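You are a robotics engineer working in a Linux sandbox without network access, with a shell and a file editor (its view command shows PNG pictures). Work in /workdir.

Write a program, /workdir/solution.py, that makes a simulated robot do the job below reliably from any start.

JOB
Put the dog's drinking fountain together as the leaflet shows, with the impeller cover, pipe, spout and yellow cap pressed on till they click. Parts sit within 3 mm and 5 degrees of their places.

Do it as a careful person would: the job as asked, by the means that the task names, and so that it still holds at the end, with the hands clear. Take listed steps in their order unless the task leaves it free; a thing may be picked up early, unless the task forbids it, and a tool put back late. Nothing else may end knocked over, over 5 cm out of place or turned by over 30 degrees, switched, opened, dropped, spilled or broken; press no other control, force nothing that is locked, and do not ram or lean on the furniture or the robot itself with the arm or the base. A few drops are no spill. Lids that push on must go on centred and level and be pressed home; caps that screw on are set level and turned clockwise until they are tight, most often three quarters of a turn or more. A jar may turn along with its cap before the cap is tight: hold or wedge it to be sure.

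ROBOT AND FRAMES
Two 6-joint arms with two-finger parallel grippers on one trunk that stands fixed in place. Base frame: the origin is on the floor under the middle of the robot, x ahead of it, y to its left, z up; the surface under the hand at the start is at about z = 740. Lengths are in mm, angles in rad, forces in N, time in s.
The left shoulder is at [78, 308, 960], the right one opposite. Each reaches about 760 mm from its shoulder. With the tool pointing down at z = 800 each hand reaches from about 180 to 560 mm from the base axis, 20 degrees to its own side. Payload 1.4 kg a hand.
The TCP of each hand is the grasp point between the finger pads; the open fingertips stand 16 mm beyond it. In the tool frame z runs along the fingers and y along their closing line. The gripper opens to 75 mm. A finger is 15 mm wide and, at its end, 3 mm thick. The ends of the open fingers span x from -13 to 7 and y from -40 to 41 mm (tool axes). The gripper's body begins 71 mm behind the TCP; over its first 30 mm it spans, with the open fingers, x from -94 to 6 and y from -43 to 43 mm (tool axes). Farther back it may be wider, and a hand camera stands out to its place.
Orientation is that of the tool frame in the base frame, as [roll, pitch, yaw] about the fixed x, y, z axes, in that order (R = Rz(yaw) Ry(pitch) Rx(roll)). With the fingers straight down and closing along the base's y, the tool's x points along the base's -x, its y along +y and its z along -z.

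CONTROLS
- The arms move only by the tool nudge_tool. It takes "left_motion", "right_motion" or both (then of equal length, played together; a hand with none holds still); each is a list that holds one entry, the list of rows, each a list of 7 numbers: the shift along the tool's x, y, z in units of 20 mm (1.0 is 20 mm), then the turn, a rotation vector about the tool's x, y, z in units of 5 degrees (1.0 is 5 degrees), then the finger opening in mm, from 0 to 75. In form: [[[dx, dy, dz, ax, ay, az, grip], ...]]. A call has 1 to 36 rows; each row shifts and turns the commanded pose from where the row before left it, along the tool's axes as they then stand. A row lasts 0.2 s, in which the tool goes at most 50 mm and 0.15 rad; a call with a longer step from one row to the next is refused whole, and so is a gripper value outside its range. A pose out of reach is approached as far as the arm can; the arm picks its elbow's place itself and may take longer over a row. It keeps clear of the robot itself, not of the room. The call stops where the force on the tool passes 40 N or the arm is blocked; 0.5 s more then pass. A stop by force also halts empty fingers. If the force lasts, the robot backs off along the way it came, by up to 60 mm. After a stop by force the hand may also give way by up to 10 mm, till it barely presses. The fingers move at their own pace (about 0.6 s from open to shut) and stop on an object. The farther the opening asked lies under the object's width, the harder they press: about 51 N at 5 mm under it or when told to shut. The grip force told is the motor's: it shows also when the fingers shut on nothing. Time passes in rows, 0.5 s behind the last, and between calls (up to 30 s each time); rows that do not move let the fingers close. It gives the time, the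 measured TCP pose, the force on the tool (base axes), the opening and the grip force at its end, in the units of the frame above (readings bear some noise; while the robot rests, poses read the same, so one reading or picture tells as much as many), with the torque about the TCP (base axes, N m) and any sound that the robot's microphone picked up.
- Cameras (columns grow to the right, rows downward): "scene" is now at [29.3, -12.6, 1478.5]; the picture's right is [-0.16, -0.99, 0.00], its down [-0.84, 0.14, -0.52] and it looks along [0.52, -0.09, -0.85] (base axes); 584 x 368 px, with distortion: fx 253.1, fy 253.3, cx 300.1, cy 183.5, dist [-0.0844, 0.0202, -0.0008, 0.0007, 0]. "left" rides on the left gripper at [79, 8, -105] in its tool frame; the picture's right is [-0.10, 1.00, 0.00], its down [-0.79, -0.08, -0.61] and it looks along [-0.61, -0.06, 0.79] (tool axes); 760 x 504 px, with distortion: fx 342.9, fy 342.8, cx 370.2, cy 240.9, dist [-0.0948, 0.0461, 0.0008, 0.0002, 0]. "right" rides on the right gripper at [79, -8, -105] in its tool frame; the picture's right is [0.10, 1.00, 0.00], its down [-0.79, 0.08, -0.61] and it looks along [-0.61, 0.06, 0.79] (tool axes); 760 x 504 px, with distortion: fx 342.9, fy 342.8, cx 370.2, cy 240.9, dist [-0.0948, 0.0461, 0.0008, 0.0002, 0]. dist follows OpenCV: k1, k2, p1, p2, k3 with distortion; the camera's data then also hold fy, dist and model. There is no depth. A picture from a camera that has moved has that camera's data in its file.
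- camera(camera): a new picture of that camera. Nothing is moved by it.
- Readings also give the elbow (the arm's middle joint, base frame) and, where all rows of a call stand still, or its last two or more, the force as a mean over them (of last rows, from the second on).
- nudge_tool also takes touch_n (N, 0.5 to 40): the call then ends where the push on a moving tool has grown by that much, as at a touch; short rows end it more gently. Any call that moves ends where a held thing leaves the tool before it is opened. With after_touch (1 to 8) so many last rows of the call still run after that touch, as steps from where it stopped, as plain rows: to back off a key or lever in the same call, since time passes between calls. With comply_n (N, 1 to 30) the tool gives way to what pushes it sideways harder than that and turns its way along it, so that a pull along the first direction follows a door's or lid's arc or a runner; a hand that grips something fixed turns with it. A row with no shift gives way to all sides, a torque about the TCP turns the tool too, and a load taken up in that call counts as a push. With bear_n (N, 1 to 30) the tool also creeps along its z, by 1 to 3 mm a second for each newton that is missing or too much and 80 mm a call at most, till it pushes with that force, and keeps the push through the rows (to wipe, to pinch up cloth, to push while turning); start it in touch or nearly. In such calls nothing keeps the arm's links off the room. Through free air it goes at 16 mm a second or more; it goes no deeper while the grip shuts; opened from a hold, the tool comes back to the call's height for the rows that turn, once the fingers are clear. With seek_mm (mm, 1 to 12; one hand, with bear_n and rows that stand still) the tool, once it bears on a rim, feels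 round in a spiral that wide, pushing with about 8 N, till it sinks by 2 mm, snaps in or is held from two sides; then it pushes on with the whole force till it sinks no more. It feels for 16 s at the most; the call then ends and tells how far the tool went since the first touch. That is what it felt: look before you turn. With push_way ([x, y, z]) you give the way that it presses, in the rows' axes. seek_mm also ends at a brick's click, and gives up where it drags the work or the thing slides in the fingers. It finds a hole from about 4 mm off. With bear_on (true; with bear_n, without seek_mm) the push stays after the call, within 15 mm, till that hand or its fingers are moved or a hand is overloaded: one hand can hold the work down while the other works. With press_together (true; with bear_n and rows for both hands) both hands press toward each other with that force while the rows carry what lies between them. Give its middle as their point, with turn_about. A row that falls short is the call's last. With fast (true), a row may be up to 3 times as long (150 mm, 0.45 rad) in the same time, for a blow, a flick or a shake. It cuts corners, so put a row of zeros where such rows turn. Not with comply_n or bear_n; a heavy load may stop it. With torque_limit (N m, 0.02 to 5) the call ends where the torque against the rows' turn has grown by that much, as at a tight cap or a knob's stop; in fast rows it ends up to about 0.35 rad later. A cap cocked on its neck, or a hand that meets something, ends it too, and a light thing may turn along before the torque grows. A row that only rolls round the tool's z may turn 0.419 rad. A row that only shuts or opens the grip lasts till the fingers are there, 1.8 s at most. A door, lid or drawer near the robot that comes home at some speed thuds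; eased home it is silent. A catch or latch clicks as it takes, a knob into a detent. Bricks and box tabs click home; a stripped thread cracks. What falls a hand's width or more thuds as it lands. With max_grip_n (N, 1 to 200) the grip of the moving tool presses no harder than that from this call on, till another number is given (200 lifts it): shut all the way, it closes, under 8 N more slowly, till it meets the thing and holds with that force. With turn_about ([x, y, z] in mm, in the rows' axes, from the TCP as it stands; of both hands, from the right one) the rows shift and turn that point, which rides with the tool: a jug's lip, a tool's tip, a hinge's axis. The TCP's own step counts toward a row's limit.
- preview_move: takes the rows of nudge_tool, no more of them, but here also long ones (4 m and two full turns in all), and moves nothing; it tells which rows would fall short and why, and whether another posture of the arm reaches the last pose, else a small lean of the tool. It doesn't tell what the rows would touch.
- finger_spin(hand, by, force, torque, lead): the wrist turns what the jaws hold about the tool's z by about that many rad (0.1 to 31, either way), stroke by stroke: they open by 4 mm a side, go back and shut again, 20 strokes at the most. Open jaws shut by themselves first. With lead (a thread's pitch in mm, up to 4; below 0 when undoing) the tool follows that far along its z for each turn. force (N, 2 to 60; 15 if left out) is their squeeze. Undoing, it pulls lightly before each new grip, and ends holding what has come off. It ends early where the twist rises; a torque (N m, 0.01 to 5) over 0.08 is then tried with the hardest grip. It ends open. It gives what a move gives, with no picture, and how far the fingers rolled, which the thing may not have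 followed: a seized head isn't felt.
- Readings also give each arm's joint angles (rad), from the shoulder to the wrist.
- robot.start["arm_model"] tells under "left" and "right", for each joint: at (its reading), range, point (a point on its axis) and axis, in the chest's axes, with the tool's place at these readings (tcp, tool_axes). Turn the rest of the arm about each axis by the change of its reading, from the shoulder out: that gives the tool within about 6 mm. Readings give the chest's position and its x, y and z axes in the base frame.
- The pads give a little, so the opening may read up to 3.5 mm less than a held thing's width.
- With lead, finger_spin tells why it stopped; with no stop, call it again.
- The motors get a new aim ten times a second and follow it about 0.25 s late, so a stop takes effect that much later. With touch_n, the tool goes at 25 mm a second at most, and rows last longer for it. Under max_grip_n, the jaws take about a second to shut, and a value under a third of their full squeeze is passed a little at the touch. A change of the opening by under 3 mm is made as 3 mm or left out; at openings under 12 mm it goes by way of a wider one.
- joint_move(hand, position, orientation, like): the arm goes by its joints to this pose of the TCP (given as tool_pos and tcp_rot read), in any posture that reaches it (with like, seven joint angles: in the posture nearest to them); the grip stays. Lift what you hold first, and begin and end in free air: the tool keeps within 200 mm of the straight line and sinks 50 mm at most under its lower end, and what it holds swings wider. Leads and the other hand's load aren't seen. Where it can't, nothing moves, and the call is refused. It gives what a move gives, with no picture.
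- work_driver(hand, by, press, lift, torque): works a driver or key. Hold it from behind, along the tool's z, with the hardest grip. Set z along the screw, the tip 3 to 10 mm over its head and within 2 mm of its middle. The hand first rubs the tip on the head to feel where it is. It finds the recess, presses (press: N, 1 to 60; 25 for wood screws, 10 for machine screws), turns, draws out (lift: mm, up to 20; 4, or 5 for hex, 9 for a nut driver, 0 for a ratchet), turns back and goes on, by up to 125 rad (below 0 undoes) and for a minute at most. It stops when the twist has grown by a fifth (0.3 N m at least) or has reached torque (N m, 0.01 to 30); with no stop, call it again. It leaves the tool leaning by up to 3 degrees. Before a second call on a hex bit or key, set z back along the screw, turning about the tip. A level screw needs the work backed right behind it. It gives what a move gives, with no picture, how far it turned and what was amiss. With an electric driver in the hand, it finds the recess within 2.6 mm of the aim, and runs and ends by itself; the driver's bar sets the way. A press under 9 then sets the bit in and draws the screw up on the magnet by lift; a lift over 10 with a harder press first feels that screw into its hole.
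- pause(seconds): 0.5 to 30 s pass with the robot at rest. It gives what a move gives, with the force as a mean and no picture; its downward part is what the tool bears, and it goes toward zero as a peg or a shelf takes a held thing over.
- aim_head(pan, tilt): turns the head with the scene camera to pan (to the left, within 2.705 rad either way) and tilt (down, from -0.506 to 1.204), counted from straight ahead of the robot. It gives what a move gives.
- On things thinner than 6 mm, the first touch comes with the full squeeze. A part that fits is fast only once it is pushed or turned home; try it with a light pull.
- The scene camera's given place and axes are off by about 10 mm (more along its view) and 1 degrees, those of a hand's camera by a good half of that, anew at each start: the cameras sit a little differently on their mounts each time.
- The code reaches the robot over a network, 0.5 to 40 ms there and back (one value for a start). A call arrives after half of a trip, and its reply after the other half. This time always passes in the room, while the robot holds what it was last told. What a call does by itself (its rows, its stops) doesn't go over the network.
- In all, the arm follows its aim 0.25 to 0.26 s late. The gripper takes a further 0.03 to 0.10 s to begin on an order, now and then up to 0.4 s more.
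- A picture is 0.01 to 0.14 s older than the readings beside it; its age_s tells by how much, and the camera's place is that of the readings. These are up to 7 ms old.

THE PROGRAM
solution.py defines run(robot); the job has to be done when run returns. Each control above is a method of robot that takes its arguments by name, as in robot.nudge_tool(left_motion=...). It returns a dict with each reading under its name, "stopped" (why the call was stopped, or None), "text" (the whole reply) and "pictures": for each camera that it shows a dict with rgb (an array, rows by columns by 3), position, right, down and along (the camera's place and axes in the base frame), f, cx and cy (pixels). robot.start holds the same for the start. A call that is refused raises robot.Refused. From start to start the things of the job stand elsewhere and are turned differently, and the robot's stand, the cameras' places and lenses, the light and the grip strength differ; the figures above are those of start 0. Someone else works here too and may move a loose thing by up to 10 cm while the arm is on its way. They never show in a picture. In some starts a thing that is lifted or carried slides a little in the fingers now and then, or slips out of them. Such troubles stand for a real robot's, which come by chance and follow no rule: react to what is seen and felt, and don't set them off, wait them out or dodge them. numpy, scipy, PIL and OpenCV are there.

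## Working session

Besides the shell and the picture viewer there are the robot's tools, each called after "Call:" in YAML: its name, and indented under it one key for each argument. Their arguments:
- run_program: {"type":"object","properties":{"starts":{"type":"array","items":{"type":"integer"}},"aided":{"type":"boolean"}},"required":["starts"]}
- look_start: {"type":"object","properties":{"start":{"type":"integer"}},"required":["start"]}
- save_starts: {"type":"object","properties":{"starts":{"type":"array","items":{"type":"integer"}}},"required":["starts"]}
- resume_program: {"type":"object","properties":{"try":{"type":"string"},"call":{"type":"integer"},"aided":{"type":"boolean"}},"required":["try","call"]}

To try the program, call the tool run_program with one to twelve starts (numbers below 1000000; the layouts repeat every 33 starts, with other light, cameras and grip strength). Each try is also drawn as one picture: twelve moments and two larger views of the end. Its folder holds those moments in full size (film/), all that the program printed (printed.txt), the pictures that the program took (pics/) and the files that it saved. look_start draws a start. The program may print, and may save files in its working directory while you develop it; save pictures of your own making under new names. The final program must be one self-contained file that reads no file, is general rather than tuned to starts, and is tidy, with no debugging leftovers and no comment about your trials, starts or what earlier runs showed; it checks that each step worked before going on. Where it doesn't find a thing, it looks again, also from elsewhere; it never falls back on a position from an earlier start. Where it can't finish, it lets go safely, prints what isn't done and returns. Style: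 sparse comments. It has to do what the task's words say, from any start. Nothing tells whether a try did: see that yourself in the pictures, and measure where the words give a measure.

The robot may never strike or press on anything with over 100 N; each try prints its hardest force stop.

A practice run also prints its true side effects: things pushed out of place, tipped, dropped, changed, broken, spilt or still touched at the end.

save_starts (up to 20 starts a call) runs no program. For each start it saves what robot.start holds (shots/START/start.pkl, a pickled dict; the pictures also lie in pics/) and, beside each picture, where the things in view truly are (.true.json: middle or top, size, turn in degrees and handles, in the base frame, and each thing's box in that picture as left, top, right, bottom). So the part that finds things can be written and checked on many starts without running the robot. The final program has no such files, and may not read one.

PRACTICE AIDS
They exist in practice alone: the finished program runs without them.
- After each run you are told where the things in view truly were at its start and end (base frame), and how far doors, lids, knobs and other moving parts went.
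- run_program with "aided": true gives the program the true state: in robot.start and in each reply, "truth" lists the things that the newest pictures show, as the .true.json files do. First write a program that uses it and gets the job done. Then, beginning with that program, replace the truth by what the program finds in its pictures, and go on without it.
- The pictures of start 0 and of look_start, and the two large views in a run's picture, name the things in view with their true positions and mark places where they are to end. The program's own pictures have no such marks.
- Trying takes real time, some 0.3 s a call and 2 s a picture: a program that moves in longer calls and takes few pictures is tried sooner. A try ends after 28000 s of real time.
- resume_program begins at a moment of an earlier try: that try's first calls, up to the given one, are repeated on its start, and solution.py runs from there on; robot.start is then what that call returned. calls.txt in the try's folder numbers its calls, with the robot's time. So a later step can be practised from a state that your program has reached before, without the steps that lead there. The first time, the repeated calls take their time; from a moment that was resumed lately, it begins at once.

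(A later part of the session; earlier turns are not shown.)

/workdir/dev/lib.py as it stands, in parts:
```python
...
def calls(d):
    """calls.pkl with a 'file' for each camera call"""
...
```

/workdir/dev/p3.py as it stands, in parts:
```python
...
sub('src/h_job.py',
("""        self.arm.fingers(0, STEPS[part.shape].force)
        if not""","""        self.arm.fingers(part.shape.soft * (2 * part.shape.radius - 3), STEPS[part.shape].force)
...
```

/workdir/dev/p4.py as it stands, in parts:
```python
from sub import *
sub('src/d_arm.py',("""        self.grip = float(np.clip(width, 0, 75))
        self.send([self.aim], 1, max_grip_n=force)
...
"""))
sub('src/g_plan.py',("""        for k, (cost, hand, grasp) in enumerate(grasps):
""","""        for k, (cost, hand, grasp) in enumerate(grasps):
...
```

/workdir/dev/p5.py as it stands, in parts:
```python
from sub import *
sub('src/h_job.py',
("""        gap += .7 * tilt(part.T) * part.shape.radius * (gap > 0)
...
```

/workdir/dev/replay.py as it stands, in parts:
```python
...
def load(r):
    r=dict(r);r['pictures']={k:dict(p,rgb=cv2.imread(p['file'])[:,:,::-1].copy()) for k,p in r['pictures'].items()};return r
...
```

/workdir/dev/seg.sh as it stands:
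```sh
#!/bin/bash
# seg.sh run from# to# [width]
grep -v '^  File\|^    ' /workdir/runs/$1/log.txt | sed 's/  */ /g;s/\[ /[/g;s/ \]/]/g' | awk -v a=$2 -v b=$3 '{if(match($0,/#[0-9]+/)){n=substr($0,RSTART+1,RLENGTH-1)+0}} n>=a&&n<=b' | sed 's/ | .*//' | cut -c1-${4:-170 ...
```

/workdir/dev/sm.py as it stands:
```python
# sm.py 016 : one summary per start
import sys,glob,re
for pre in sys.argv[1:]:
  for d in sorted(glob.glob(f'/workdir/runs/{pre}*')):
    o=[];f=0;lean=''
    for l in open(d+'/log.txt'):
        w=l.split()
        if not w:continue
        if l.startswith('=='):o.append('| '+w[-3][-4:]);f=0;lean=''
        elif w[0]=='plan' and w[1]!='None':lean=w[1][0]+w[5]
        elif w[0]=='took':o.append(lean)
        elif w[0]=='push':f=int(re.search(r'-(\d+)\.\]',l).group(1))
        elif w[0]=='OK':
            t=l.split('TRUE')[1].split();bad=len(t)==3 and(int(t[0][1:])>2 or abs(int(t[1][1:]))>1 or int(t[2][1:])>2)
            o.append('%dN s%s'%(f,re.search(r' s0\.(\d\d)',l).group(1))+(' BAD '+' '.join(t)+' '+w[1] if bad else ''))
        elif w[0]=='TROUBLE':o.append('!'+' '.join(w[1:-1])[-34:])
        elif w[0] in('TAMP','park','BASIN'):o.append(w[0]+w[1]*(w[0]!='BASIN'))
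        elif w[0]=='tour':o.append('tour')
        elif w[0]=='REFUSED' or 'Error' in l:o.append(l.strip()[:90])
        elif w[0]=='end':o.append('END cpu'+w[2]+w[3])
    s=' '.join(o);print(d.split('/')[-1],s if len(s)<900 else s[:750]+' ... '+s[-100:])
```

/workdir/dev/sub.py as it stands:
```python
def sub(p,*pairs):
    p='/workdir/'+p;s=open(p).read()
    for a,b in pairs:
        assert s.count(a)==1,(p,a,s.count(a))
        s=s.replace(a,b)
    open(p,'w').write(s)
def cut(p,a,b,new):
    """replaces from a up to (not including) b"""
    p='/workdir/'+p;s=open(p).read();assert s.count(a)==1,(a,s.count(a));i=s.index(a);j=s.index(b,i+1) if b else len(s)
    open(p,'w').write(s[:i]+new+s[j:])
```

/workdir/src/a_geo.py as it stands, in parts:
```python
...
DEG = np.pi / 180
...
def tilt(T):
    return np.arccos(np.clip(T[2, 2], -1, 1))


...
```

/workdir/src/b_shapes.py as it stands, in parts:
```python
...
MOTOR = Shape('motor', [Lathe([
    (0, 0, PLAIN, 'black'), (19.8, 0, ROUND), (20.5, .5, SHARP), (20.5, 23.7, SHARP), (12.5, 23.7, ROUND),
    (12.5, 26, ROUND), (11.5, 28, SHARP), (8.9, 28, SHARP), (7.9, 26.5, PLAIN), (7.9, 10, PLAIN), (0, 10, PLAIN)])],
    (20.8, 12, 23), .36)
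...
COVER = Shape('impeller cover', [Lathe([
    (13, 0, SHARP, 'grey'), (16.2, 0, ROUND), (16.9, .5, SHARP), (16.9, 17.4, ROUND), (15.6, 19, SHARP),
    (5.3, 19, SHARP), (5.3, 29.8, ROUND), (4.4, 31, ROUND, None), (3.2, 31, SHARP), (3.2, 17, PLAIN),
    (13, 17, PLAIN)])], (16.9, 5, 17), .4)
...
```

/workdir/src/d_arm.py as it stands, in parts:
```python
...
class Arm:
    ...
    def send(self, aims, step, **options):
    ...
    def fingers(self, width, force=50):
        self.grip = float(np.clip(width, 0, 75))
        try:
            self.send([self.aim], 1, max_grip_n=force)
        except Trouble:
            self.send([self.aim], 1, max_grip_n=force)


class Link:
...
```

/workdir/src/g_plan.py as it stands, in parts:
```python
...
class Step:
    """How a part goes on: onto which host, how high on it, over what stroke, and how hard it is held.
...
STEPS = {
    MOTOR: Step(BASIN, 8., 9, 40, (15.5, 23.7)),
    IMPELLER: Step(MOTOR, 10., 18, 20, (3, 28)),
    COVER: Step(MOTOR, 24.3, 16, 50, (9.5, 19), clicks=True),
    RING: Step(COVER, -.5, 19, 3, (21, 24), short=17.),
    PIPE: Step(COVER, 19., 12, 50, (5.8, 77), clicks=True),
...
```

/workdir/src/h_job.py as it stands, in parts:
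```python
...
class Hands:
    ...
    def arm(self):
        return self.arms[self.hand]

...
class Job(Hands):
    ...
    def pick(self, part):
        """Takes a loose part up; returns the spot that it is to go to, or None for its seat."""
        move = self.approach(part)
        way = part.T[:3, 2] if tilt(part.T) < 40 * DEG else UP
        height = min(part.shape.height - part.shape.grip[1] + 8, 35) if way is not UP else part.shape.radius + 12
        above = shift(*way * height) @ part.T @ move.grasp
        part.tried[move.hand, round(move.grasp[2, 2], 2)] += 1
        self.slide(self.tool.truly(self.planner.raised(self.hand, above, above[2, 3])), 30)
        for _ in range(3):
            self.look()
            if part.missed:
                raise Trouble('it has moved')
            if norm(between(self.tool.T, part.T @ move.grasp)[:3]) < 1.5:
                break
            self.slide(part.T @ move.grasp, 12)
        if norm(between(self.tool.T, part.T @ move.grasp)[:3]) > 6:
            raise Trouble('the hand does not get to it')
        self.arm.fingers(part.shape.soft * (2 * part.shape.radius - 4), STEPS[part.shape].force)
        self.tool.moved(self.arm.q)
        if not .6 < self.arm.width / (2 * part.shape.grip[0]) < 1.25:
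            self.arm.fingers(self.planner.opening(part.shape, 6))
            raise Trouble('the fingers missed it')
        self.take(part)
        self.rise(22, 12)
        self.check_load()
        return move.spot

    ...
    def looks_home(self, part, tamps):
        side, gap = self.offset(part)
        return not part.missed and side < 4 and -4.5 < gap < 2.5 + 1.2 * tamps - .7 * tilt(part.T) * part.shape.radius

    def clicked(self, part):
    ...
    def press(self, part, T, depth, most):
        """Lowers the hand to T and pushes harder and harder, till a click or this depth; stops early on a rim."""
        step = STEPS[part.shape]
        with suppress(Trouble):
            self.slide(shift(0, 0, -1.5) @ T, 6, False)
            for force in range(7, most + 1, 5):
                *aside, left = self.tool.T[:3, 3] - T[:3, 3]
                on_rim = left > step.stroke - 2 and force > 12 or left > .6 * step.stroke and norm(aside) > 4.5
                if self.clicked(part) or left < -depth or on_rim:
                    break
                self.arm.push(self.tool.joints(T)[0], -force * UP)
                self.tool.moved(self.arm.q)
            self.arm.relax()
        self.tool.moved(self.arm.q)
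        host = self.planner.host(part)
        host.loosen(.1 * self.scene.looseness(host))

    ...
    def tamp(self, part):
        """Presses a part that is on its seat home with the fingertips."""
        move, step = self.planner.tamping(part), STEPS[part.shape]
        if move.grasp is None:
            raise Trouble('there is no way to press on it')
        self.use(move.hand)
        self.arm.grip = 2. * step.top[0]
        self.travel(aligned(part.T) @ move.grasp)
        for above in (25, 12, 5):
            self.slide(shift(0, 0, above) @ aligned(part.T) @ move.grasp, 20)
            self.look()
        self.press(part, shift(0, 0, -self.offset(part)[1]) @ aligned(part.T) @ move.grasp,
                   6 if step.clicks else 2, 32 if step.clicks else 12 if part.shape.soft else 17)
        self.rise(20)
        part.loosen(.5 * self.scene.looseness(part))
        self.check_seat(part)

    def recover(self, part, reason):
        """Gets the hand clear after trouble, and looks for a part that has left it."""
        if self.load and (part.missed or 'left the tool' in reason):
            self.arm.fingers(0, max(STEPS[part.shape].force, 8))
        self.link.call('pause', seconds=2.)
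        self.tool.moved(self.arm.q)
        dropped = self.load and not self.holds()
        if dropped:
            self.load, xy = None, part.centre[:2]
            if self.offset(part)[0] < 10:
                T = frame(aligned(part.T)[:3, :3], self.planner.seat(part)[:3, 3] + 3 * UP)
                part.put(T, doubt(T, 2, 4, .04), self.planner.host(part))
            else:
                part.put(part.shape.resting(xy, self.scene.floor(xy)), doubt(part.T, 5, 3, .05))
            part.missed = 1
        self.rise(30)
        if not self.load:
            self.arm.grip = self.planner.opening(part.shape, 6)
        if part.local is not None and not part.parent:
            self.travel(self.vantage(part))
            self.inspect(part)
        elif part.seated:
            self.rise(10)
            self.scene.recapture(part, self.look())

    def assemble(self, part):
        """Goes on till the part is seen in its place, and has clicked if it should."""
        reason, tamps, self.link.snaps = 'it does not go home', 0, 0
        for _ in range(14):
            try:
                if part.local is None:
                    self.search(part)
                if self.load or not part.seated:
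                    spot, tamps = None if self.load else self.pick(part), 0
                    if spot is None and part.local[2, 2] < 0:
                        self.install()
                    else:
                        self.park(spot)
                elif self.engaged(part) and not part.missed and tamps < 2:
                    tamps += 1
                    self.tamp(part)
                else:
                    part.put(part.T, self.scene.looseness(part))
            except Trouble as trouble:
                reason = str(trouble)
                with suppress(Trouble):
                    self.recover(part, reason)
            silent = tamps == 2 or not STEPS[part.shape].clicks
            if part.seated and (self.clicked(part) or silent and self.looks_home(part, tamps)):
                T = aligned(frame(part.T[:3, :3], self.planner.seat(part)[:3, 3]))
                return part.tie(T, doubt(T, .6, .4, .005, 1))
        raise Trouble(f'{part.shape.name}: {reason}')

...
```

```bash
cd /workdir && dev/seg.sh 020_start100 161 186 150; echo; dev/seg.sh 020_start104 131 152 150; echo;  dev/seg.sh 020_start110 153 170 150; python3 - <<'E'
import pickle
for s,a,b in((100,158,163),(104,133,138),(110,150,156),(106,137,142),(2,119,123)):
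    L=pickle.load(open(f'/workdir/runs/020_start{s}/calls.pkl','rb'))
    print(s,[(n,L[n][0][:5],L[n][1].get('max_grip_n'),L[n][2].get('right_width'),L[n][2].get('right_finger_force'),bool(L[n][2].get('stopped'))) for n in range(a,b)])
E
```

```text
 look #167 t206 w41.9 ring [519.4 -89.4 871.4] t0.7 s0.67 true[-1.4 0.4 1.6] t1 seat[0.4 -0.3 86.5] relerr[-1. -0.3 0.5]
 look #169 t207 w41.9 ring [518.6 -88.1 818.3] t0.1 s0.67 true[-0.6 1.1 -0.3] t0 seat[-0.5 0.9 33.4] relerr[-0.2 0.5 -1.4]
 look #171 t208 w41.9 ring [518. -88.7 811.9] t0.1 s0.69 true[-1. 0.7 0.1] t0 seat[-1.3 0.3 27.1] relerr[-0.4 0.1 -1.1]
 look #173 t209 w41.9 ring [518.1 -88.5 805.6] t0.4 s0.67 true[-0.1 1.5 0.4] t1 seat[-1.2 0.5 20.6] relerr[0.5 0.7 -0.7]
 look #175 t210 w41.9 ring [518.5 -88.3 806.6] t0.2 s0.68 true[-0.5 1.3 -0.6] t0 seat[-0.7 0.7 21.5] relerr[0.1 0.4 -1.5]
 look #177 t211 w41.9 ring [518.8 -88.8 806.] t0.2 s0.66 true[-0.8 0.8 -0.] t0 seat[-0.4 0.2 20.8] relerr[-0.2 -0.1 -0.9]
 slid #178 t212 F[1.5 1. 2.8] w41.6 off[0.1 1.6 17.9] tilt0.2 miss [0.1 1.5 0.9]
 relax #179 t213 F[-0.6 -1. 0.9] w39.5 off[-0.2 2.1 17.9] tilt0.5
 look #180 t213 w39.5 ring [518.5 -87.5 804.9] t1.4 s0.70 true[-0.5 0.5 0.1] t1 seat[-1. 1.7 19.6] relerr[-0.8 0.5 -0.6]
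 release #180 t213
 look #183 t216 w63.4 ring [517.3 -87.1 784.7] t0.0 s0.86 true[-0.3 1.1 -0.7] t0 seat[-0.6 0.1 -0.4] relerr[1. -0.8 -0.7]
 recapture ring [517.3 -87.1 784.7] t0.0 s0.86 true[-0.3 1.1 -0.7] t0
 OK #183 t216 ring [517.3 -87.1 784.7] t0.0 s0.86 true[-0.3 1.1 -0.7] t0 [-0.6 0.1 -0.4] 88/97 TRUE r1 z0 t0
== pipe #183 t216
 plan left cost 1.7 lean 35 seat
 look #186 t224 w29.9 pipe [570.8 94.6 786.5] t1.8 s0.74 true[0.2 0.4 1.5] t0
 settle pipe [570.8 94.6 786.5] t1.8 s0.74 true[0.2 0.4 1.5] t0
 plan left cost 1.7 lean 35 seat

 look #131 t165 w67.4 ring [343.5 -251.3 759.5] t16.9 s0.85 true[-1.5 1.3 -0.5] t17
 look #133 t166 w67.4 ring [343.5 -251.3 759.5] t16.9 s0.81 true[-1.5 1.3 -0.5] t17
 took #134 t168 w51.8
 #135 {'stopped': 'stopped in row 1 (right hand): the held thing left the tool; the commanded pose is now the measured one'}
 TROUBLE stopped in row 1 (right hand): the held thing left the tool; the commanded pose is now the measured one #135 t168
 look #142 t178 w43.2 ring [503. -107.9 879.5] t0.7 s0.75 true[-1. 0.9 0.5] t1 seat[0.3 -0.4 96.] relerr[-0.2 0.5 -0.]
 look #144 t180 w43.2 ring [502.9 -106.9 817.3] t0.2 s0.74 true[-1.9 0.9 -0.3] t0 seat[0.1 0.5 33.8] relerr[-1. 0.5 -0.8]
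 look #146 t181 w43.2 ring [502.2 -106.6 810.8] t0.1 s0.73 true[-1.2 0.6 0.2] t0 seat[-0.6 0.8 27.2] relerr[-0.3 0.2 -0.2]
 look #148 t182 w43.2 ring [503. -106.7 805.4] t0.1 s0.72 true[-1. 0.7 0.6] t0 seat[0.2 0.9 21.8] relerr[-0.2 0.2 0.2]
 look #150 t182 w43.2 ring [502.3 -106.6 805.6] t0.2 s0.72 true[-1.3 0.6 -0.6] t0 seat[-0.5 1. 22.] relerr[-0.5 0.1 -1.]
 look #152 t183 w43.2 ring [502.6 -106.5 805.7] t0.1 s0.74 true[-1.6 0.5 -0.7] t0 seat[-0.1 1.2 22.2] relerr[-0.8 -0.1 -1.2]

 look #159 t184 w42.8 ring [451.4 -140.1 884.] t1.5 s0.77 true[1.6 1.1 -2.] t2 seat[-12.1 -1.8 100.3] relerr[0.4 -1.1 -2.3]
 look #161 t185 w42.8 ring [462.6 -138.1 817.7] t0.2 s0.77 true[0.4 2.1 -0.7] t0 seat[-1.1 0.1 34.] relerr[-0.8 -0.2 -1.]
 look #163 t186 w42.8 ring [462.1 -138.4 810.9] t0.3 s0.76 true[0.9 2.4 -0.9] t1 seat[-1.7 -0.2 27.3] relerr[-0.3 0.1 -1.3]
 look #165 t187 w42.8 ring [463.6 -137.8 806.1] t0.2 s0.74 true[0.4 1.8 -0.1] t1 seat[-0.2 0.4 22.5] relerr[-0.8 -0.5 -0.5]
 slid #166 t188 F[-0.8 0.1 1.2] w42.8 off[0.6 0.9 19.2] tilt0.2 miss [0.7 0.8 2.2]
 relax #167 t189 F[-1.2 -0.5 0.6] w42.8 off[0.3 0.8 20.5] tilt0.2
 look #168 t189 w42.8 ring [464.7 -137.6 803.9] t0.3 s0.75 true[0.3 2.6 0.1] t0 seat[0.9 0.7 20.3] relerr[-0.9 0.3 -0.3]
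 release #168 t189
100 [(158, 'nudge', None, 67.6, 0.0, False), (159, 'nudge', 3, 51.5, 9.5, False), (160, 'nudge', None, 49.4, 2.2, True), (161, 'nudge', 8, 42.1, 6.3, False), (162, 'pause', None, 41.9, 5.4, False)]
104 [(133, 'camer', None, None, None, False), (134, 'nudge', 3, 51.8, 5.8, False), (135, 'nudge', None, 50.8, 1.8, True), (136, 'nudge', 8, 44.2, 2.3, False), (137, 'pause', None, 43.2, 5.7, False)]
110 [(150, 'camer', None, None, None, False), (151, 'nudge', 3, 50.5, 9.4, False), (152, 'nudge', None, 49.0, 3.0, True), (153, 'nudge', 8, 42.6, 6.8, False), (154, 'pause', None, 42.8, 7.0, False), (155, 'nudge', None, 42.8, 6.5, False)]
106 [(137, 'camer', None, None, None, False), (138, 'nudge', 3, 52.7, 1.1, False), (139, 'nudge', None, 52.4, 2.0, True), (140, 'nudge', 8, 44.5, 4.9, False), (141, 'pause', None, 44.5, 4.8, False)]
2 [(119, 'camer', None, None, None, False), (120, 'nudge', 3, 48.8, 2.2, True), (121, 'nudge', 3, 51.7, 0.1, False), (122, 'nudge', None, 51.9, 1.0, False)]
```

```bash
cd /workdir && cat > dev/p6.py <<'E'
from sub import *
sub('src/g_plan.py',("Step(MOTOR, 24.3, 16, 50,","Step(MOTOR, 24.3, 7, 50,"),("Step(COVER, -.5, 19, 3,","Step(COVER, -.5, 19, 8,"))
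sub('src/d_arm.py',("""        try:
            self.send([self.aim], 1, max_grip_n=force)
        except Trouble:
            self.send([self.aim], 1, max_grip_n=force)
""","""        with suppress(Trouble):
            return self.send([self.aim], 1, max_grip_n=force)
        self.send([self.aim], 1, max_grip_n=force)
"""))
sub('src/h_job.py',
("self.arm.fingers(part.shape.soft * (2 * part.shape.radius - 4), STEPS[part.shape].force)","self.arm.fingers(0, STEPS[part.shape].force)"),
("if not .6 < self.arm.width","if not .55 < self.arm.width"),
("self.arm.fingers(0, max(STEPS[part.shape].force, 8))","self.arm.fingers(0, STEPS[part.shape].force)"),
("""        return not part.missed and side < 4 and -4.5 < gap < 2.5 + 1.2 * tamps - .7 * tilt(part.T) * part.shape.radius
""","""        highest = 2.5 + 1.2 * tamps - .7 * tilt(part.T) * part.shape.radius
        return not part.missed and side < 4 and -4.5 < gap < highest and tilt(part.T) < 4.5 * DEG
"""),
("6 if step.clicks else 2, 32","9 if step.clicks else 2, 32"),
("not part.missed and tamps < 2:","not part.missed and tamps < 1 + (tilt(part.T) < 4.5 * DEG):"))
E
cd dev && python3 p6.py && cd .. && dev/build.sh; python3 -c "print([(s,s%33) for s in (132,135,138,144,145,147,148,150,152,153,155,156)])"
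```

```text
1976 solution.py
[(132, 0), (135, 3), (138, 6), (144, 12), (145, 13), (147, 15), (148, 16), (150, 18), (152, 20), (153, 21), (155, 23), (156, 24)]
```

Call:
run_program:
  starts: [132,135,138,144,145,147,148,150,152,153,155,156]
  aided: true

```text
start 132: the program ran to its end; ended at 428 s after 415 calls; force stops 1, the hardest at 40 N; side effects: none; picture: runs/021_start132/film.png
truly, at the start (base frame, mm): fountain basin middle [507.0, -131.0, 786.0], turned 164.0 degrees; pump motor middle [379.0, 74.0, 763.0], turned 5.0 degrees; pump impeller middle [376.0, 177.0, 763.0], turned 167.0 degrees; foam ring middle [433.0, -373.0, 761.0], turned -26.0 degrees; filter plate middle [579.0, 255.0, 761.0], turned -89.0 degrees; carbon filter middle [365.0, 269.0, 755.0], turned -129.0 degrees; carbon filter middle [440.0, 157.0, 758.0], turned -91.0 degrees; drinking dish middle [525.0, -552.0, 762.0], turned -17.0 degrees; impeller cover middle [530.0, 45.0, 764.0], turned -91.0 degrees; riser pipe middle [595.0, 44.0, 788.0], turned -91.0 degrees; spout cap middle [554.0, -402.0, 757.0], turned 168.0 degrees; drying board middle [491.0, -433.0, 744.0], turned -91.0 degrees; drying board middle [497.0, 156.0, 744.0], turned -91.0 degrees
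truly, at the end (base frame, mm): fountain basin middle [508.0, -128.0, 786.0], turned 164.0 degrees; filter plate middle [509.0, -128.0, 818.0], turned -127.0 degrees; carbon filter middle [477.0, -171.0, 819.0], turned -161.0 degrees; drinking dish middle [508.0, -128.0, 839.0], turned 33.0 degrees; riser pipe middle [509.0, -127.0, 830.0], turned -126.0 degrees; dome spout middle [509.0, -127.0, 870.0], turned -74.0 degrees; spout cap middle [509.0, -127.0, 884.0], turned -162.0 degrees; drying board middle [491.0, -433.0, 744.0], turned -91.0 degrees; drying board middle [497.0, 156.0, 744.0], turned -91.0 degrees

start 135: the program ran to its end; ended at 417 s after 391 calls; force stops 0; side effects: none; picture: runs/021_start135/film.png
truly, at the start (base frame, mm): fountain basin middle [479.0, -80.0, 786.0], turned 102.0 degrees; pump motor middle [376.0, 112.0, 760.0], turned 144.0 degrees; pump impeller middle [489.0, 115.0, 763.0], turned -84.0 degrees; foam ring middle [366.0, -430.0, 761.0], turned -83.0 degrees; filter plate middle [570.0, 312.0, 761.0], turned 32.0 degrees; carbon filter middle [364.0, 339.0, 758.0], turned 142.0 degrees; carbon filter middle [390.0, 245.0, 758.0], turned -48.0 degrees; drinking dish middle [572.0, -474.0, 761.0], turned 46.0 degrees; impeller cover middle [532.0, 134.0, 764.0], turned -166.0 degrees; riser pipe middle [613.0, 129.0, 788.0], turned -84.0 degrees; spout cap middle [461.0, -303.0, 757.0], turned -122.0 degrees; drying board middle [501.0, 227.0, 744.0], turned -84.0 degrees; drying board middle [475.0, -402.0, 744.0], turned -86.0 degrees
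truly, at the end (base frame, mm): fountain basin middle [480.0, -77.0, 786.0], turned 104.0 degrees; filter plate middle [479.0, -76.0, 818.0], turned -18.0 degrees; carbon filter middle [430.0, -61.0, 819.0], turned 101.0 degrees; carbon filter middle [529.0, -93.0, 819.0], turned -71.0 degrees; drinking dish middle [479.0, -76.0, 839.0], turned 88.0 degrees; riser pipe middle [479.0, -76.0, 830.0], turned -123.0 degrees; dome spout middle [479.0, -76.0, 870.0], turned 3.0 degrees; spout cap middle [479.0, -76.0, 884.0], turned -81.0 degrees; drying board middle [475.0, -402.0, 744.0], turned -86.0 degrees; drying board middle [501.0, 227.0, 744.0], turned -84.0 degrees

start 138: the program ran to its end; ended at 406 s after 384 calls; force stops 0; side effects: none; picture: runs/021_start138/film.png
truly, at the start (base frame, mm): fountain basin middle [487.0, -74.0, 786.0], turned 173.0 degrees; pump motor middle [370.0, 84.0, 760.0], turned -151.0 degrees; pump impeller middle [501.0, 80.0, 763.0], turned 117.0 degrees; foam ring middle [417.0, -234.0, 760.0], turned 177.0 degrees; filter plate middle [543.0, 238.0, 761.0], turned -93.0 degrees; carbon filter middle [418.0, 319.0, 758.0], turned 173.0 degrees; carbon filter middle [403.0, 237.0, 758.0], turned 9.0 degrees; drinking dish middle [593.0, -455.0, 760.0], turned -72.0 degrees; impeller cover middle [554.0, 78.0, 764.0], turned 10.0 degrees; riser pipe middle [604.0, 84.0, 788.0], turned -93.0 degrees; dome spout middle [403.0, -372.0, 763.0], turned 34.0 degrees; spout cap middle [532.0, -308.0, 757.0], turned 126.0 degrees; drying board middle [511.0, 200.0, 744.0], turned -93.0 degrees; drying board middle [504.0, -367.0, 744.0], turned -85.0 degrees
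truly, at the end (base frame, mm): fountain basin middle [487.0, -74.0, 786.0], turned 173.0 degrees; filter plate middle [488.0, -74.0, 818.0], turned -130.0 degrees; carbon filter middle [522.0, -35.0, 819.0], turned 131.0 degrees; carbon filter middle [455.0, -113.0, 819.0], turned -7.0 degrees; drinking dish middle [488.0, -75.0, 839.0], turned -23.0 degrees; riser pipe middle [487.0, -74.0, 830.0], turned -111.0 degrees; dome spout middle [487.0, -74.0, 870.0], turned 73.0 degrees; spout cap middle [487.0, -74.0, 884.0], turned 151.0 degrees; drying board middle [504.0, -367.0, 744.0], turned -85.0 degrees; drying board middle [511.0, 200.0, 744.0], turned -93.0 degrees

start 144: the program ran to its end; ended at 437 s after 419 calls; force stops 0; side effects: none; picture: runs/021_start144/film.png
truly, at the start (base frame, mm): fountain basin middle [468.0, -39.0, 786.0], turned -87.0 degrees; pump motor middle [375.0, 147.0, 763.0], turned -90.0 degrees; pump impeller middle [329.0, 200.0, 763.0], turned -178.0 degrees; foam ring middle [402.0, -208.0, 761.0], turned -89.0 degrees; filter plate middle [512.0, 291.0, 761.0], turned 10.0 degrees; carbon filter middle [317.0, 375.0, 758.0], turned 161.0 degrees; carbon filter middle [309.0, 306.0, 758.0], turned 103.0 degrees; drinking dish middle [491.0, -407.0, 762.0], turned 170.0 degrees; impeller cover middle [484.0, 115.0, 760.0], turned -172.0 degrees; riser pipe middle [537.0, 156.0, 788.0], turned -88.0 degrees; dome spout middle [539.0, -220.0, 763.0], turned -85.0 degrees; spout cap middle [484.0, -231.0, 757.0], turned -166.0 degrees; drying board middle [434.0, 263.0, 744.0], turned -88.0 degrees; drying board middle [454.0, -333.0, 744.0], turned -85.0 degrees
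truly, at the end (base frame, mm): fountain basin middle [468.0, -39.0, 786.0], turned -87.0 degrees; filter plate middle [468.0, -39.0, 818.0], turned -33.0 degrees; carbon filter middle [512.0, -67.0, 819.0], turned 68.0 degrees; carbon filter middle [424.0, -10.0, 819.0], turned 65.0 degrees; drinking dish middle [469.0, -39.0, 839.0], turned -140.0 degrees; riser pipe middle [468.0, -40.0, 830.0], turned -108.0 degrees; dome spout middle [468.0, -40.0, 870.0], turned -110.0 degrees; spout cap middle [468.0, -40.0, 884.0], turned -18.0 degrees; drying board middle [454.0, -333.0, 744.0], turned -85.0 degrees; drying board middle [434.0, 263.0, 744.0], turned -88.0 degrees

start 145: the program ran to its end; ended at 407 s after 374 calls; force stops 0; side effects: none; picture: runs/021_start145/film.png
truly, at the start (base frame, mm): fountain basin middle [491.0, -123.0, 786.0], turned -77.0 degrees; pump motor middle [383.0, 41.0, 763.0], turned 162.0 degrees; pump impeller middle [368.0, 101.0, 763.0], turned 124.0 degrees; foam ring middle [386.0, -322.0, 761.0], turned -104.0 degrees; filter plate middle [570.0, 235.0, 761.0], turned 169.0 degrees; carbon filter middle [364.0, 293.0, 756.0], turned 92.0 degrees; carbon filter middle [362.0, 169.0, 758.0], turned -29.0 degrees; drinking dish middle [435.0, -552.0, 762.0], turned 86.0 degrees; impeller cover middle [493.0, 35.0, 764.0], turned -92.0 degrees; riser pipe middle [558.0, 33.0, 788.0], turned -92.0 degrees; spout cap middle [448.0, -312.0, 757.0], turned 167.0 degrees; drying board middle [450.0, -440.0, 744.0], turned -104.0 degrees; drying board middle [462.0, 147.0, 744.0], turned -92.0 degrees; leaflet middle [734.0, -136.0, 873.0], turned -90.0 degrees
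truly, at the end (base frame, mm): fountain basin middle [491.0, -123.0, 786.0], turned -77.0 degrees; filter plate middle [491.0, -124.0, 818.0], turned 131.0 degrees; carbon filter middle [458.0, -86.0, 819.0], turned -16.0 degrees; carbon filter middle [526.0, -163.0, 819.0], turned -56.0 degrees; drinking dish middle [491.0, -124.0, 839.0], turned 138.0 degrees; riser pipe middle [491.0, -123.0, 830.0], turned -112.0 degrees; dome spout middle [491.0, -123.0, 870.0], turned -85.0 degrees; spout cap middle [491.0, -123.0, 884.0], turned -163.0 degrees; drying board middle [450.0, -440.0, 744.0], turned -104.0 degrees; drying board middle [462.0, 147.0, 744.0], turned -92.0 degrees

start 147: the program ran to its end; ended at 458 s after 438 calls; force stops 0; side effects: none; picture: runs/021_start147/film.png
truly, at the start (base frame, mm): fountain basin middle [513.0, -201.0, 786.0], turned -103.0 degrees; pump motor middle [416.0, -47.0, 760.0], turned -41.0 degrees; pump impeller middle [548.0, 18.0, 763.0], turned 116.0 degrees; foam ring middle [402.0, -394.0, 758.0], turned -70.0 degrees; filter plate middle [623.0, 211.0, 761.0], turned -162.0 degrees; carbon filter middle [413.0, 244.0, 755.0], turned -33.0 degrees; carbon filter middle [416.0, 116.0, 758.0], turned -36.0 degrees; drinking dish middle [614.0, -565.0, 761.0], turned 147.0 degrees; impeller cover middle [465.0, 21.0, 764.0], turned -88.0 degrees; riser pipe middle [639.0, -10.0, 788.0], turned -90.0 degrees; dome spout middle [676.0, -359.0, 760.0], turned 91.0 degrees; spout cap middle [441.0, -488.0, 757.0], turned 70.0 degrees; drying board middle [539.0, -470.0, 744.0], turned -90.0 degrees
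truly, at the end (base frame, mm): fountain basin middle [513.0, -201.0, 786.0], turned -103.0 degrees; filter plate middle [514.0, -200.0, 818.0], turned 163.0 degrees; carbon filter middle [465.0, -185.0, 819.0], turned -105.0 degrees; carbon filter middle [563.0, -215.0, 819.0], turned -78.0 degrees; drinking dish middle [514.0, -201.0, 839.0], turned -179.0 degrees; riser pipe middle [514.0, -201.0, 830.0], turned -90.0 degrees; dome spout middle [514.0, -201.0, 870.0], turned 110.0 degrees; spout cap middle [514.0, -201.0, 884.0], turned 107.0 degrees; drying board middle [539.0, -470.0, 744.0], turned -90.0 degrees

start 148: the program ran to its end; ended at 418 s after 418 calls; force stops 0; side effects: none; picture: runs/021_start148/film.png
truly, at the start (base frame, mm): fountain basin middle [359.0, -27.0, 786.0], turned -174.0 degrees; pump motor middle [321.0, 130.0, 763.0], turned -79.0 degrees; pump impeller middle [321.0, 362.0, 763.0], turned 103.0 degrees; foam ring middle [259.0, -242.0, 761.0], turned -84.0 degrees; filter plate middle [477.0, 353.0, 761.0], turned -51.0 degrees; carbon filter middle [251.0, 305.0, 756.0], turned 38.0 degrees; carbon filter middle [306.0, 192.0, 758.0], turned -95.0 degrees; drinking dish middle [312.0, -420.0, 762.0], turned -132.0 degrees; impeller cover middle [332.0, 259.0, 764.0], turned 178.0 degrees; riser pipe middle [514.0, 161.0, 788.0], turned -79.0 degrees; dome spout middle [452.0, -211.0, 763.0], turned -27.0 degrees; spout cap middle [485.0, -370.0, 757.0], turned -38.0 degrees; drying board middle [395.0, 251.0, 744.0], turned -79.0 degrees; drying board middle [359.0, -332.0, 744.0], turned -84.0 degrees; leaflet middle [655.0, -9.0, 873.0], turned -90.0 degrees
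truly, at the end (base frame, mm): fountain basin middle [363.0, -26.0, 786.0], turned -173.0 degrees; filter plate middle [362.0, -26.0, 818.0], turned -120.0 degrees; carbon filter middle [336.0, -71.0, 819.0], turned 74.0 degrees; carbon filter middle [388.0, 20.0, 819.0], turned -70.0 degrees; drinking dish middle [362.0, -26.0, 839.0], turned -62.0 degrees; riser pipe middle [362.0, -25.0, 830.0], turned -61.0 degrees; dome spout middle [362.0, -25.0, 870.0], turned -7.0 degrees; spout cap middle [362.0, -25.0, 884.0], turned 13.0 degrees; drying board middle [359.0, -332.0, 744.0], turned -84.0 degrees; drying board middle [395.0, 251.0, 744.0], turned -79.0 degrees

start 150: the program ran to its end; ended at 379 s after 364 calls; force stops 0; side effects: none; picture: runs/021_start150/film.png
truly, at the start (base frame, mm): fountain basin middle [442.0, -99.0, 786.0], turned -11.0 degrees; pump motor middle [409.0, 140.0, 763.0], turned -89.0 degrees; pump impeller middle [543.0, 161.0, 763.0], turned 97.0 degrees; foam ring middle [451.0, -355.0, 761.0], turned -5.0 degrees; filter plate middle [583.0, 292.0, 761.0], turned -79.0 degrees; carbon filter middle [399.0, 335.0, 758.0], turned -89.0 degrees; carbon filter middle [402.0, 245.0, 758.0], turned -89.0 degrees; drinking dish middle [598.0, -432.0, 761.0], turned -179.0 degrees; impeller cover middle [527.0, 100.0, 760.0], turned 1.0 degrees; riser pipe middle [604.0, 140.0, 788.0], turned -89.0 degrees; dome spout middle [609.0, -252.0, 763.0], turned -122.0 degrees; drying board middle [489.0, -370.0, 744.0], turned -90.0 degrees; drying board middle [502.0, 248.0, 744.0], turned -89.0 degrees
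truly, at the end (base frame, mm): fountain basin middle [442.0, -99.0, 786.0], turned -11.0 degrees; filter plate middle [442.0, -99.0, 818.0], turned -128.0 degrees; carbon filter middle [410.0, -141.0, 819.0], turned -132.0 degrees; carbon filter middle [474.0, -58.0, 819.0], turned -120.0 degrees; drinking dish middle [442.0, -99.0, 839.0], turned -133.0 degrees; riser pipe middle [443.0, -99.0, 830.0], turned -129.0 degrees; dome spout middle [443.0, -99.0, 870.0], turned -109.0 degrees; spout cap middle [443.0, -99.0, 884.0], turned -54.0 degrees; drying board middle [489.0, -370.0, 744.0], turned -90.0 degrees; drying board middle [502.0, 248.0, 744.0], turned -89.0 degrees

start 152: the program ran to its end; ended at 385 s after 361 calls; force stops 0; side effects: none; picture: runs/021_start152/film.png
truly, at the start (base frame, mm): fountain basin middle [396.0, 10.0, 786.0], turned 100.0 degrees; pump motor middle [340.0, 185.0, 763.0], turned -82.0 degrees; pump impeller middle [398.0, 222.0, 763.0], turned 72.0 degrees; foam ring middle [308.0, -155.0, 759.0], turned 7.0 degrees; filter plate middle [487.0, 356.0, 761.0], turned 7.0 degrees; carbon filter middle [320.0, 367.0, 758.0], turned -162.0 degrees; carbon filter middle [344.0, 439.0, 755.0], turned 113.0 degrees; drinking dish middle [408.0, -365.0, 762.0], turned 80.0 degrees; impeller cover middle [470.0, 198.0, 764.0], turned -82.0 degrees; riser pipe middle [534.0, 207.0, 788.0], turned -82.0 degrees; dome spout middle [537.0, -181.0, 763.0], turned -95.0 degrees; spout cap middle [419.0, -163.0, 757.0], turned -79.0 degrees; drying board middle [420.0, 302.0, 744.0], turned -82.0 degrees; drying board middle [433.0, -277.0, 744.0], turned -95.0 degrees
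truly, at the end (base frame, mm): fountain basin middle [396.0, 10.0, 786.0], turned 100.0 degrees; filter plate middle [395.0, 10.0, 818.0], turned -73.0 degrees; carbon filter middle [411.0, -40.0, 819.0], turned 55.0 degrees; carbon filter middle [381.0, 60.0, 819.0], turned -33.0 degrees; drinking dish middle [396.0, 10.0, 839.0], turned 139.0 degrees; riser pipe middle [396.0, 10.0, 830.0], turned -174.0 degrees; dome spout middle [396.0, 10.0, 870.0], turned -58.0 degrees; spout cap middle [396.0, 10.0, 884.0], turned -155.0 degrees; drying board middle [420.0, 302.0, 744.0], turned -82.0 degrees; drying board middle [433.0, -277.0, 744.0], turned -95.0 degrees

start 153: the program ran to its end; ended at 471 s after 444 calls; force stops 0; side effects: none; picture: runs/021_start153/film.png
truly, at the start (base frame, mm): fountain basin middle [530.0, -78.0, 786.0], turned -93.0 degrees; pump motor middle [467.0, 170.0, 763.0], turned -2.0 degrees; pump impeller middle [452.0, 70.0, 763.0], turned 101.0 degrees; foam ring middle [394.0, -271.0, 761.0], turned -53.0 degrees; filter plate middle [587.0, 300.0, 761.0], turned -94.0 degrees; carbon filter middle [385.0, 344.0, 755.0], turned 51.0 degrees; carbon filter middle [385.0, 200.0, 758.0], turned -91.0 degrees; drinking dish middle [551.0, -501.0, 760.0], turned -122.0 degrees; impeller cover middle [527.0, 137.0, 764.0], turned 65.0 degrees; riser pipe middle [584.0, 88.0, 788.0], turned -91.0 degrees; dome spout middle [552.0, -265.0, 763.0], turned -143.0 degrees; spout cap middle [376.0, -445.0, 757.0], turned 35.0 degrees; drying board middle [475.0, -394.0, 744.0], turned -85.0 degrees; drying board middle [485.0, 199.0, 744.0], turned -91.0 degrees
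truly, at the end (base frame, mm): fountain basin middle [531.0, -77.0, 786.0], turned -93.0 degrees; filter plate middle [531.0, -77.0, 818.0], turned -134.0 degrees; carbon filter middle [495.0, -114.0, 819.0], turned -24.0 degrees; carbon filter middle [567.0, -39.0, 819.0], turned -110.0 degrees; drinking dish middle [531.0, -77.0, 839.0], turned -71.0 degrees; riser pipe middle [530.0, -76.0, 830.0], turned -108.0 degrees; dome spout middle [530.0, -76.0, 870.0], turned -114.0 degrees; spout cap middle [530.0, -76.0, 884.0], turned 87.0 degrees; drying board middle [475.0, -394.0, 744.0], turned -85.0 degrees; drying board middle [485.0, 199.0, 744.0], turned -91.0 degrees

start 155: the program ran to its end; ended at 552 s after 499 calls; force stops 0; side effects: none; picture: runs/021_start155/film.png
truly, at the start (base frame, mm): fountain basin middle [411.0, -34.0, 786.0], turned 44.0 degrees; pump motor middle [379.0, 162.0, 763.0], turned -84.0 degrees; pump impeller middle [374.0, 212.0, 763.0], turned -128.0 degrees; foam ring middle [318.0, -282.0, 761.0], turned 97.0 degrees; filter plate middle [487.0, 389.0, 761.0], turned 103.0 degrees; carbon filter middle [335.0, 379.0, 758.0], turned -43.0 degrees; carbon filter middle [494.0, 239.0, 758.0], turned -111.0 degrees; drinking dish middle [507.0, -457.0, 760.0], turned -110.0 degrees; impeller cover middle [509.0, 170.0, 764.0], turned -84.0 degrees; riser pipe middle [574.0, 177.0, 788.0], turned -84.0 degrees; dome spout middle [527.0, -231.0, 763.0], turned -90.0 degrees; spout cap middle [451.0, -294.0, 757.0], turned -33.0 degrees; drying board middle [433.0, -336.0, 744.0], turned -90.0 degrees; drying board middle [463.0, 276.0, 744.0], turned -84.0 degrees
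truly, at the end (base frame, mm): fountain basin middle [411.0, -34.0, 786.0], turned 44.0 degrees; filter plate middle [410.0, -34.0, 818.0], turned 58.0 degrees; carbon filter middle [383.0, -78.0, 819.0], turned -150.0 degrees; carbon filter middle [438.0, 10.0, 819.0], turned -108.0 degrees; drinking dish middle [410.0, -34.0, 839.0], turned -8.0 degrees; riser pipe middle [411.0, -34.0, 830.0], turned -116.0 degrees; dome spout middle [411.0, -34.0, 870.0], turned -5.0 degrees; spout cap middle [411.0, -34.0, 884.0], turned -6.0 degrees; drying board middle [433.0, -336.0, 744.0], turned -90.0 degrees; drying board middle [463.0, 276.0, 744.0], turned -84.0 degrees

start 156: the program ran to its end; ended at 461 s after 431 calls; force stops 0; side effects: none; picture: runs/021_start156/film.png
truly, at the start (base frame, mm): fountain basin middle [408.0, -91.0, 786.0], turned -84.0 degrees; pump motor middle [279.0, 113.0, 760.0], turned 100.0 degrees; pump impeller middle [339.0, 127.0, 763.0], turned 0.0 degrees; foam ring middle [297.0, -333.0, 761.0], turned -173.0 degrees; filter plate middle [494.0, 331.0, 761.0], turned 141.0 degrees; carbon filter middle [310.0, 294.0, 758.0], turned -89.0 degrees; carbon filter middle [293.0, 218.0, 758.0], turned -107.0 degrees; drinking dish middle [501.0, -440.0, 762.0], turned 17.0 degrees; impeller cover middle [404.0, 72.0, 764.0], turned 60.0 degrees; riser pipe middle [514.0, 98.0, 788.0], turned -89.0 degrees; dome spout middle [434.0, -283.0, 763.0], turned 120.0 degrees; spout cap middle [312.0, -428.0, 757.0], turned 158.0 degrees; drying board middle [412.0, 206.0, 744.0], turned -89.0 degrees; drying board middle [399.0, -423.0, 744.0], turned -74.0 degrees; leaflet middle [702.0, -81.0, 873.0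], turned -90.0 degrees
truly, at the end (base frame, mm): fountain basin middle [408.0, -91.0, 786.0], turned -84.0 degrees; filter plate middle [409.0, -91.0, 818.0], turned 81.0 degrees; carbon filter middle [417.0, -40.0, 819.0], turned 159.0 degrees; drinking dish middle [408.0, -91.0, 839.0], turned 85.0 degrees; riser pipe middle [408.0, -91.0, 830.0], turned -109.0 degrees; dome spout middle [408.0, -91.0, 870.0], turned 155.0 degrees; spout cap middle [408.0, -91.0, 884.0], turned -149.0 degrees; drying board middle [399.0, -423.0, 744.0], turned -74.0 degrees; drying board middle [412.0, 206.0, 744.0], turned -89.0 degrees
```

```bash
cd /workdir && python3 dev/sm.py 021 | sed 's/ pose is now the measured one//g'; for f in runs/021_*/log.txt; do echo -n "$(grep -o 'snap' $f | wc -l) "; done; echo; cat runs/021_*/printed.txt | head; grep -h "stopped'" runs/021_*/log.txt | cut -c1-110
```

```text
021_start132 tour | otor r14 17N s46 | ller r28 17N s52 | over r28 17N s60 | ring r7 0N s84 | pipe l42 7N s72 | late l49 ! #184 r14 17N s71 | lter r28 12N s70 | lter l0 park#266 r7 17N s68 | dish r21 ! #333 7N s56 | pout r14 17N s73 | cap r14 TAMP#400 17N s69 END cpu94#415
021_start135 tour | otor r14 17N s45 | ller l28 17N s75 | over l21 TAMP#108 17N s60 | ring r7 r35 0N s77 | pipe l28 17N s69 | late l28 17N s76 | lter l35 7N s64 | lter l14 17N s81 | dish r28 7N s62 | pout r14 17N s68 | cap r14 17N s69 END cpu88#391
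021_start138 tour | otor r14 17N s40 | ller l28 17N s62 | over l28 17N s67 | ring r28 r7 0N s85 | pipe l35 17N s77 | late l35 17N s78 | lter l28 17N s79 | lter l28 17N s73 | dish r28 17N s65 | pout r14 17N s75 | cap r14 17N s74 END cpu88#384
021_start144 tour | otor l14 12N s39 | ller l21 7N s68 | over l42 12N s72 | ring r0 r42 0N s74 | pipe l21 17N s77 | late l21 17N s78 | lter l28 12N s69 | lter l7 17N s74 | dish r14 17N s56 | pout r14 17N s76 | cap !it has moved #379 !there is no way to take it #385 r10 17N s56 END cpu101#419
021_start145 tour | otor r14 17N s38 | ller r14 17N s59 | over l35 TAMP#104 17N s67 | ring r7 r35 0N s79 | pipe l35 7N s72 | late l42 12N s74 | lter r28 17N s57 | lter l28 12N s74 | dish r14 17N s63 | pout r14 17N s78 | cap r14 17N s63 END cpu87#374
021_start147 tour | otor r14 17N s44 | ller r35 TAMP#80 17N s70 | over r14 TAMP#126 12N s58 | ring r7 r42 TAMP#194 7N s88 | pipe r49 7N s75 | late l28 park#245 r21 17N s75 | lter r21 17N s73 | lter l42 12N s68 | dish r42 12N s68 | pout r49 17N s65 | cap r14 17N s76 END cpu93#438
021_start148 tour | otor r14 17N s40 | ller l7 17N s66 | over l7 12N s72 | ring r0 l0 l35 0N s86 | pipe l0 TAMP#213 17N s80 | late l0 17N s76 | lter l7 17N s71 | lter l20 12N s66 | dish r0 17N s63 | pout r0 17N s72 | cap r0 17N s68 END cpu90#418
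021_start150 tour | otor r28 17N s43 | ller l21 17N s78 | over l21 12N s66 | ring r0 0N s84 | pipe l28 17N s71 | late l28 17N s76 | lter l21 12N s78 | lter l28 7N s65 | dish r28 17N s62 | pout r21 17N s75 | cap r0 12N s67 END cpu88#364
021_start152 tour | otor l14 17N s41 | ller l7 17N s70 | over l7 17N s64 | ring r0 l35 0N s82 | pipe l0 17N s72 | late l0 17N s80 | lter l7 17N s71 | lter l21 17N s77 | dish r7 17N s60 | pout r14 17N s57 | cap r0 17N s69 END cpu85#361
021_start153 tour | otor l0 park#30 r14 17N s40 | ller r21 12N s65 | over l35 TAMP#130 17N s64 | ring r14 r42 0N s74 | pipe l35 17N s74 | late l42 12N s68 | lter r35 12N s60 | lter l35 12N s67 | dish r21 17N s67 | pout r21 17N s76 | cap r21 TAMP#430 12N s68 END cpu101#444
021_start155 tour | otor l14 17N s41 | ller l7 17N s70 | over l14 TAMP#113 17N s55 | ring r0 0N s78 | pipe l14 7N s74 | late l14 17N s75 | lter l7 17N s70 | lter l14 17N s68 | dish !the arm was held up #288 !the arm was held up #296 !the arm was held up #304 !the arm was held up #312 !the arm was held up #318 !the arm was held up #326 !the arm was held up #336 !the arm was held up #344 !the arm was held up #354 !the arm was held up #362 !the arm was held up #372 !the arm was held up #382 r0 12N s57 | pout r0 17N s67 | cap r0 BASIN TAMP#484 BASIN BASIN BASIN BASIN 17N s75 END cpu94#499
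021_start156 tour | otor r14 17N s42 | ller l14 TAMP#85 17N s79 | over r14 17N s61 | ring r0 r42 0N s77 | pipe l21 7N s77 | late l21 ! #237 l28 17N s73 | lter l7 17N s71 | lter r28 17N s65 | dish r0 7N s60 | pout !it has moved #370 r7 17N s74 | cap r0 BASIN 17N s66 END cpu92#431
4 4 4 4 4 4 4 4 4 4 4 4 
  #184 {'stopped': 'stopped in row 5 (left hand): the arm was blocked; the commanded pose is now the measured 
  #333 {'stopped': 'stopped in row 2 (right hand): the force on the tool passed its limit at 40 N (the reading
  #237 {'stopped': 'stopped in row 7 (left hand): the held thing left the tool; the commanded pose is now the 
```

```bash
cd /workdir && dev/seg.sh 021_start135 128 166 150; echo; dev/seg.sh 021_start144 122 140 150
```

```text
 look #129 t168 w67.9 ring [364.9 -431.5 762.1] t0.2 s0.76 true[1.1 1.5 -1.1] t0
 took #130 t169 w49.9
 look #132 t171 w42.9 ring [363.8 -430.9 784.] t0.2 s0.72 true[2.2 1.9 -1.] t0
 look #134 t174 w39.0 ring [477. -80.2 871.3] t0.9 s0.67 true[1. 2.2 -0.3] t1 seat[-0.8 2.7 87.4] relerr[-0.1 -0.8 -0.4]
 look #136 t176 w39.0 ring [478. -82.4 819.5] t0.4 s0.66 true[1. 2.4 -0.5] t1 seat[0.4 0.7 35.8] relerr[-0.2 -0.6 -0.8]
 look #138 t177 w39.0 ring [477.1 -82.6 810.3] t0.2 s0.64 true[0.9 2.6 -0.3] t1 seat[-0.7 0.4 26.6] relerr[-0.2 -0.4 -0.6]
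 look #140 t178 w39.0 ring [477.6 -83.5 807.] t0.3 s0.66 true[1.4 2.5 0.] t1 seat[-0.2 -0.7 23.4] relerr[0.3 -0.3 -0.4]
 slid #141 t179 F[2. 1.1 4.1] w39.0 off[-0.4 -0.3 20.4] tilt0.3 miss [-0.4 -0.4 3.3]
 relax #142 t180 F[5.5 2.6 0.5] w39.0 off[-0.3 -1. 20.9] tilt0.6
 look #143 t180 w39.0 ring [476.8 -84.4 804.2] t0.5 s0.68 true[2.2 2.4 -1.2] t0 seat[-1.2 -1.6 20.7] relerr[1.1 -0.3 -1.7]
 release #143 t180
 look #146 t183 w64.0 ring [477.8 -82.8 787.7] t0.0 s0.68 MISS1 true[5.2 -5.2 6.3] t32 seat[-0. -0. 4.2] relerr[4.1 -7.9 5.7]
 recapture ring [481.4 -90.3 794.4] t32.1 s0.77 true[1.6 2.3 -0.4] t32
 plan right cost 1.2 lean 35 seat
 look #148 t188 w68.2 ring [481.8 -90.2 794.1] t31.9 s0.79 true[1.2 2.2 -0.1] t32
 settle ring [481.8 -90.2 794.1] t31.9 s0.79 true[1.2 2.2 -0.1] t32
 plan right cost 1.2 lean 35 seat
 look #150 t189 w68.2 ring [481.8 -90.2 793.8] t31.9 s0.79 true[1.2 2.2 0.2] t32
 look #152 t191 w68.2 ring [480.7 -87.6 793.9] t32.3 s0.71 true[2.3 -0.4 0.1] t32
 look #154 t192 w68.2 ring [480.7 -87.7 793.9] t32.3 s0.74 true[2.3 -0.3 0.1] t32
 took #155 t194 w55.4
 look #157 t195 w55.4 ring [481.8 -87. 814.9] t31.8 s0.81 true[2.2 -0. -0.9] t32 seat[2.2 -0.4 32.5] relerr[-0. -0.8 -0.7]
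 look #159 t200 w55.4 ring [478.1 -80.4 886.8] t0.8 s0.69 true[0.9 1.4 0.2] t1 seat[0.9 1. 102.9] relerr[-1. 0.1 0.1]
 look #161 t201 w55.4 ring [475.2 -82.5 818.3] t0.4 s0.68 true[1.8 0.5 -0.3] t1 seat[-1.9 -1.1 34.5] relerr[0. -0.8 -0.5]
 look #163 t202 w55.4 ring [474.7 -82.5 808.6] t0.8 s0.67 true[1.3 0.5 -0.6] t0 seat[-2.5 -1. 24.8] relerr[-0.6 -0.9 -0.8]
 look #165 t203 w55.4 ring [478.7 -80.6 808.1] t0.5 s0.62 true[1.3 0.6 -0.1] t1 seat[1.8 1. 24.5] relerr[-0.6 -0.7 -0.5]

 slid #122 t140 F[-0.9 0. 2.7] w32.5 off[2.2 -0.5 3.] tilt0.2 miss [2.2 -0.4 4.4]
 push [-0. -0. -7.] #123 t142 F[0.1 0. 7.8] w32.5 off[0.1 -1.3 1.2] tilt0.0
 #124 {'heard': 'snap'}
 push [-0. -0. -12.] #124 t143 F[-2.4 2.7 15.2] w32.2 off[-2.1 3. -4.] tilt0.9
 relax #125 t144 F[-1.2 0.3 -2.2] w32.2 off[-0.7 2.1 -0.5] tilt0.7
 look #126 t144 w32.2 cover [465.5 -38.2 787.5] t0.7 s0.72 true[3.5 -0.8 0.5] t0 seat[-1.1 1.7 -0.6] relerr[0.9 -1.6 0.8]
 release #126 t144
 look #129 t147 w42.3 cover [465.6 -38.2 787.5] t0.7 s0.72 true[3.4 -0.8 0.5] t0 seat[-1.1 1.7 -0.6] relerr[0.9 -1.6 0.8]
 OK #129 t147 cover [465.6 -38.2 787.5] t0.7 s0.72 true[3.4 -0.8 0.5] t0 [-1.1 1.7 -0.6] 77/72 TRUE r1 z0 t0
== foam ring #129 t147
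 plan right cost 0.3 lean 14 seat
 look #132 t154 w67.9 ring [401.7 -208.1 761.1] t0.1 s0.84 true[0.3 0.1 -0.1] t0
 settle ring [401.7 -208.1 761.1] t0.1 s0.84 true[0.3 0.1 -0.1] t0
 plan right cost 0.3 lean 0 seat
 look #134 t156 w67.9 ring [401.5 -208.1 761.1] t0.2 s0.84 true[0.5 0.1 -0.1] t0
 look #136 t157 w67.9 ring [401.6 -208.1 761.1] t0.2 s0.77 true[0.4 0.1 -0.1] t0
 took #137 t159 w50.5
 look #139 t160 w42.9 ring [401.5 -207.3 779.5] t0.3 s0.71 true[0.5 0.3 0.5] t0
```

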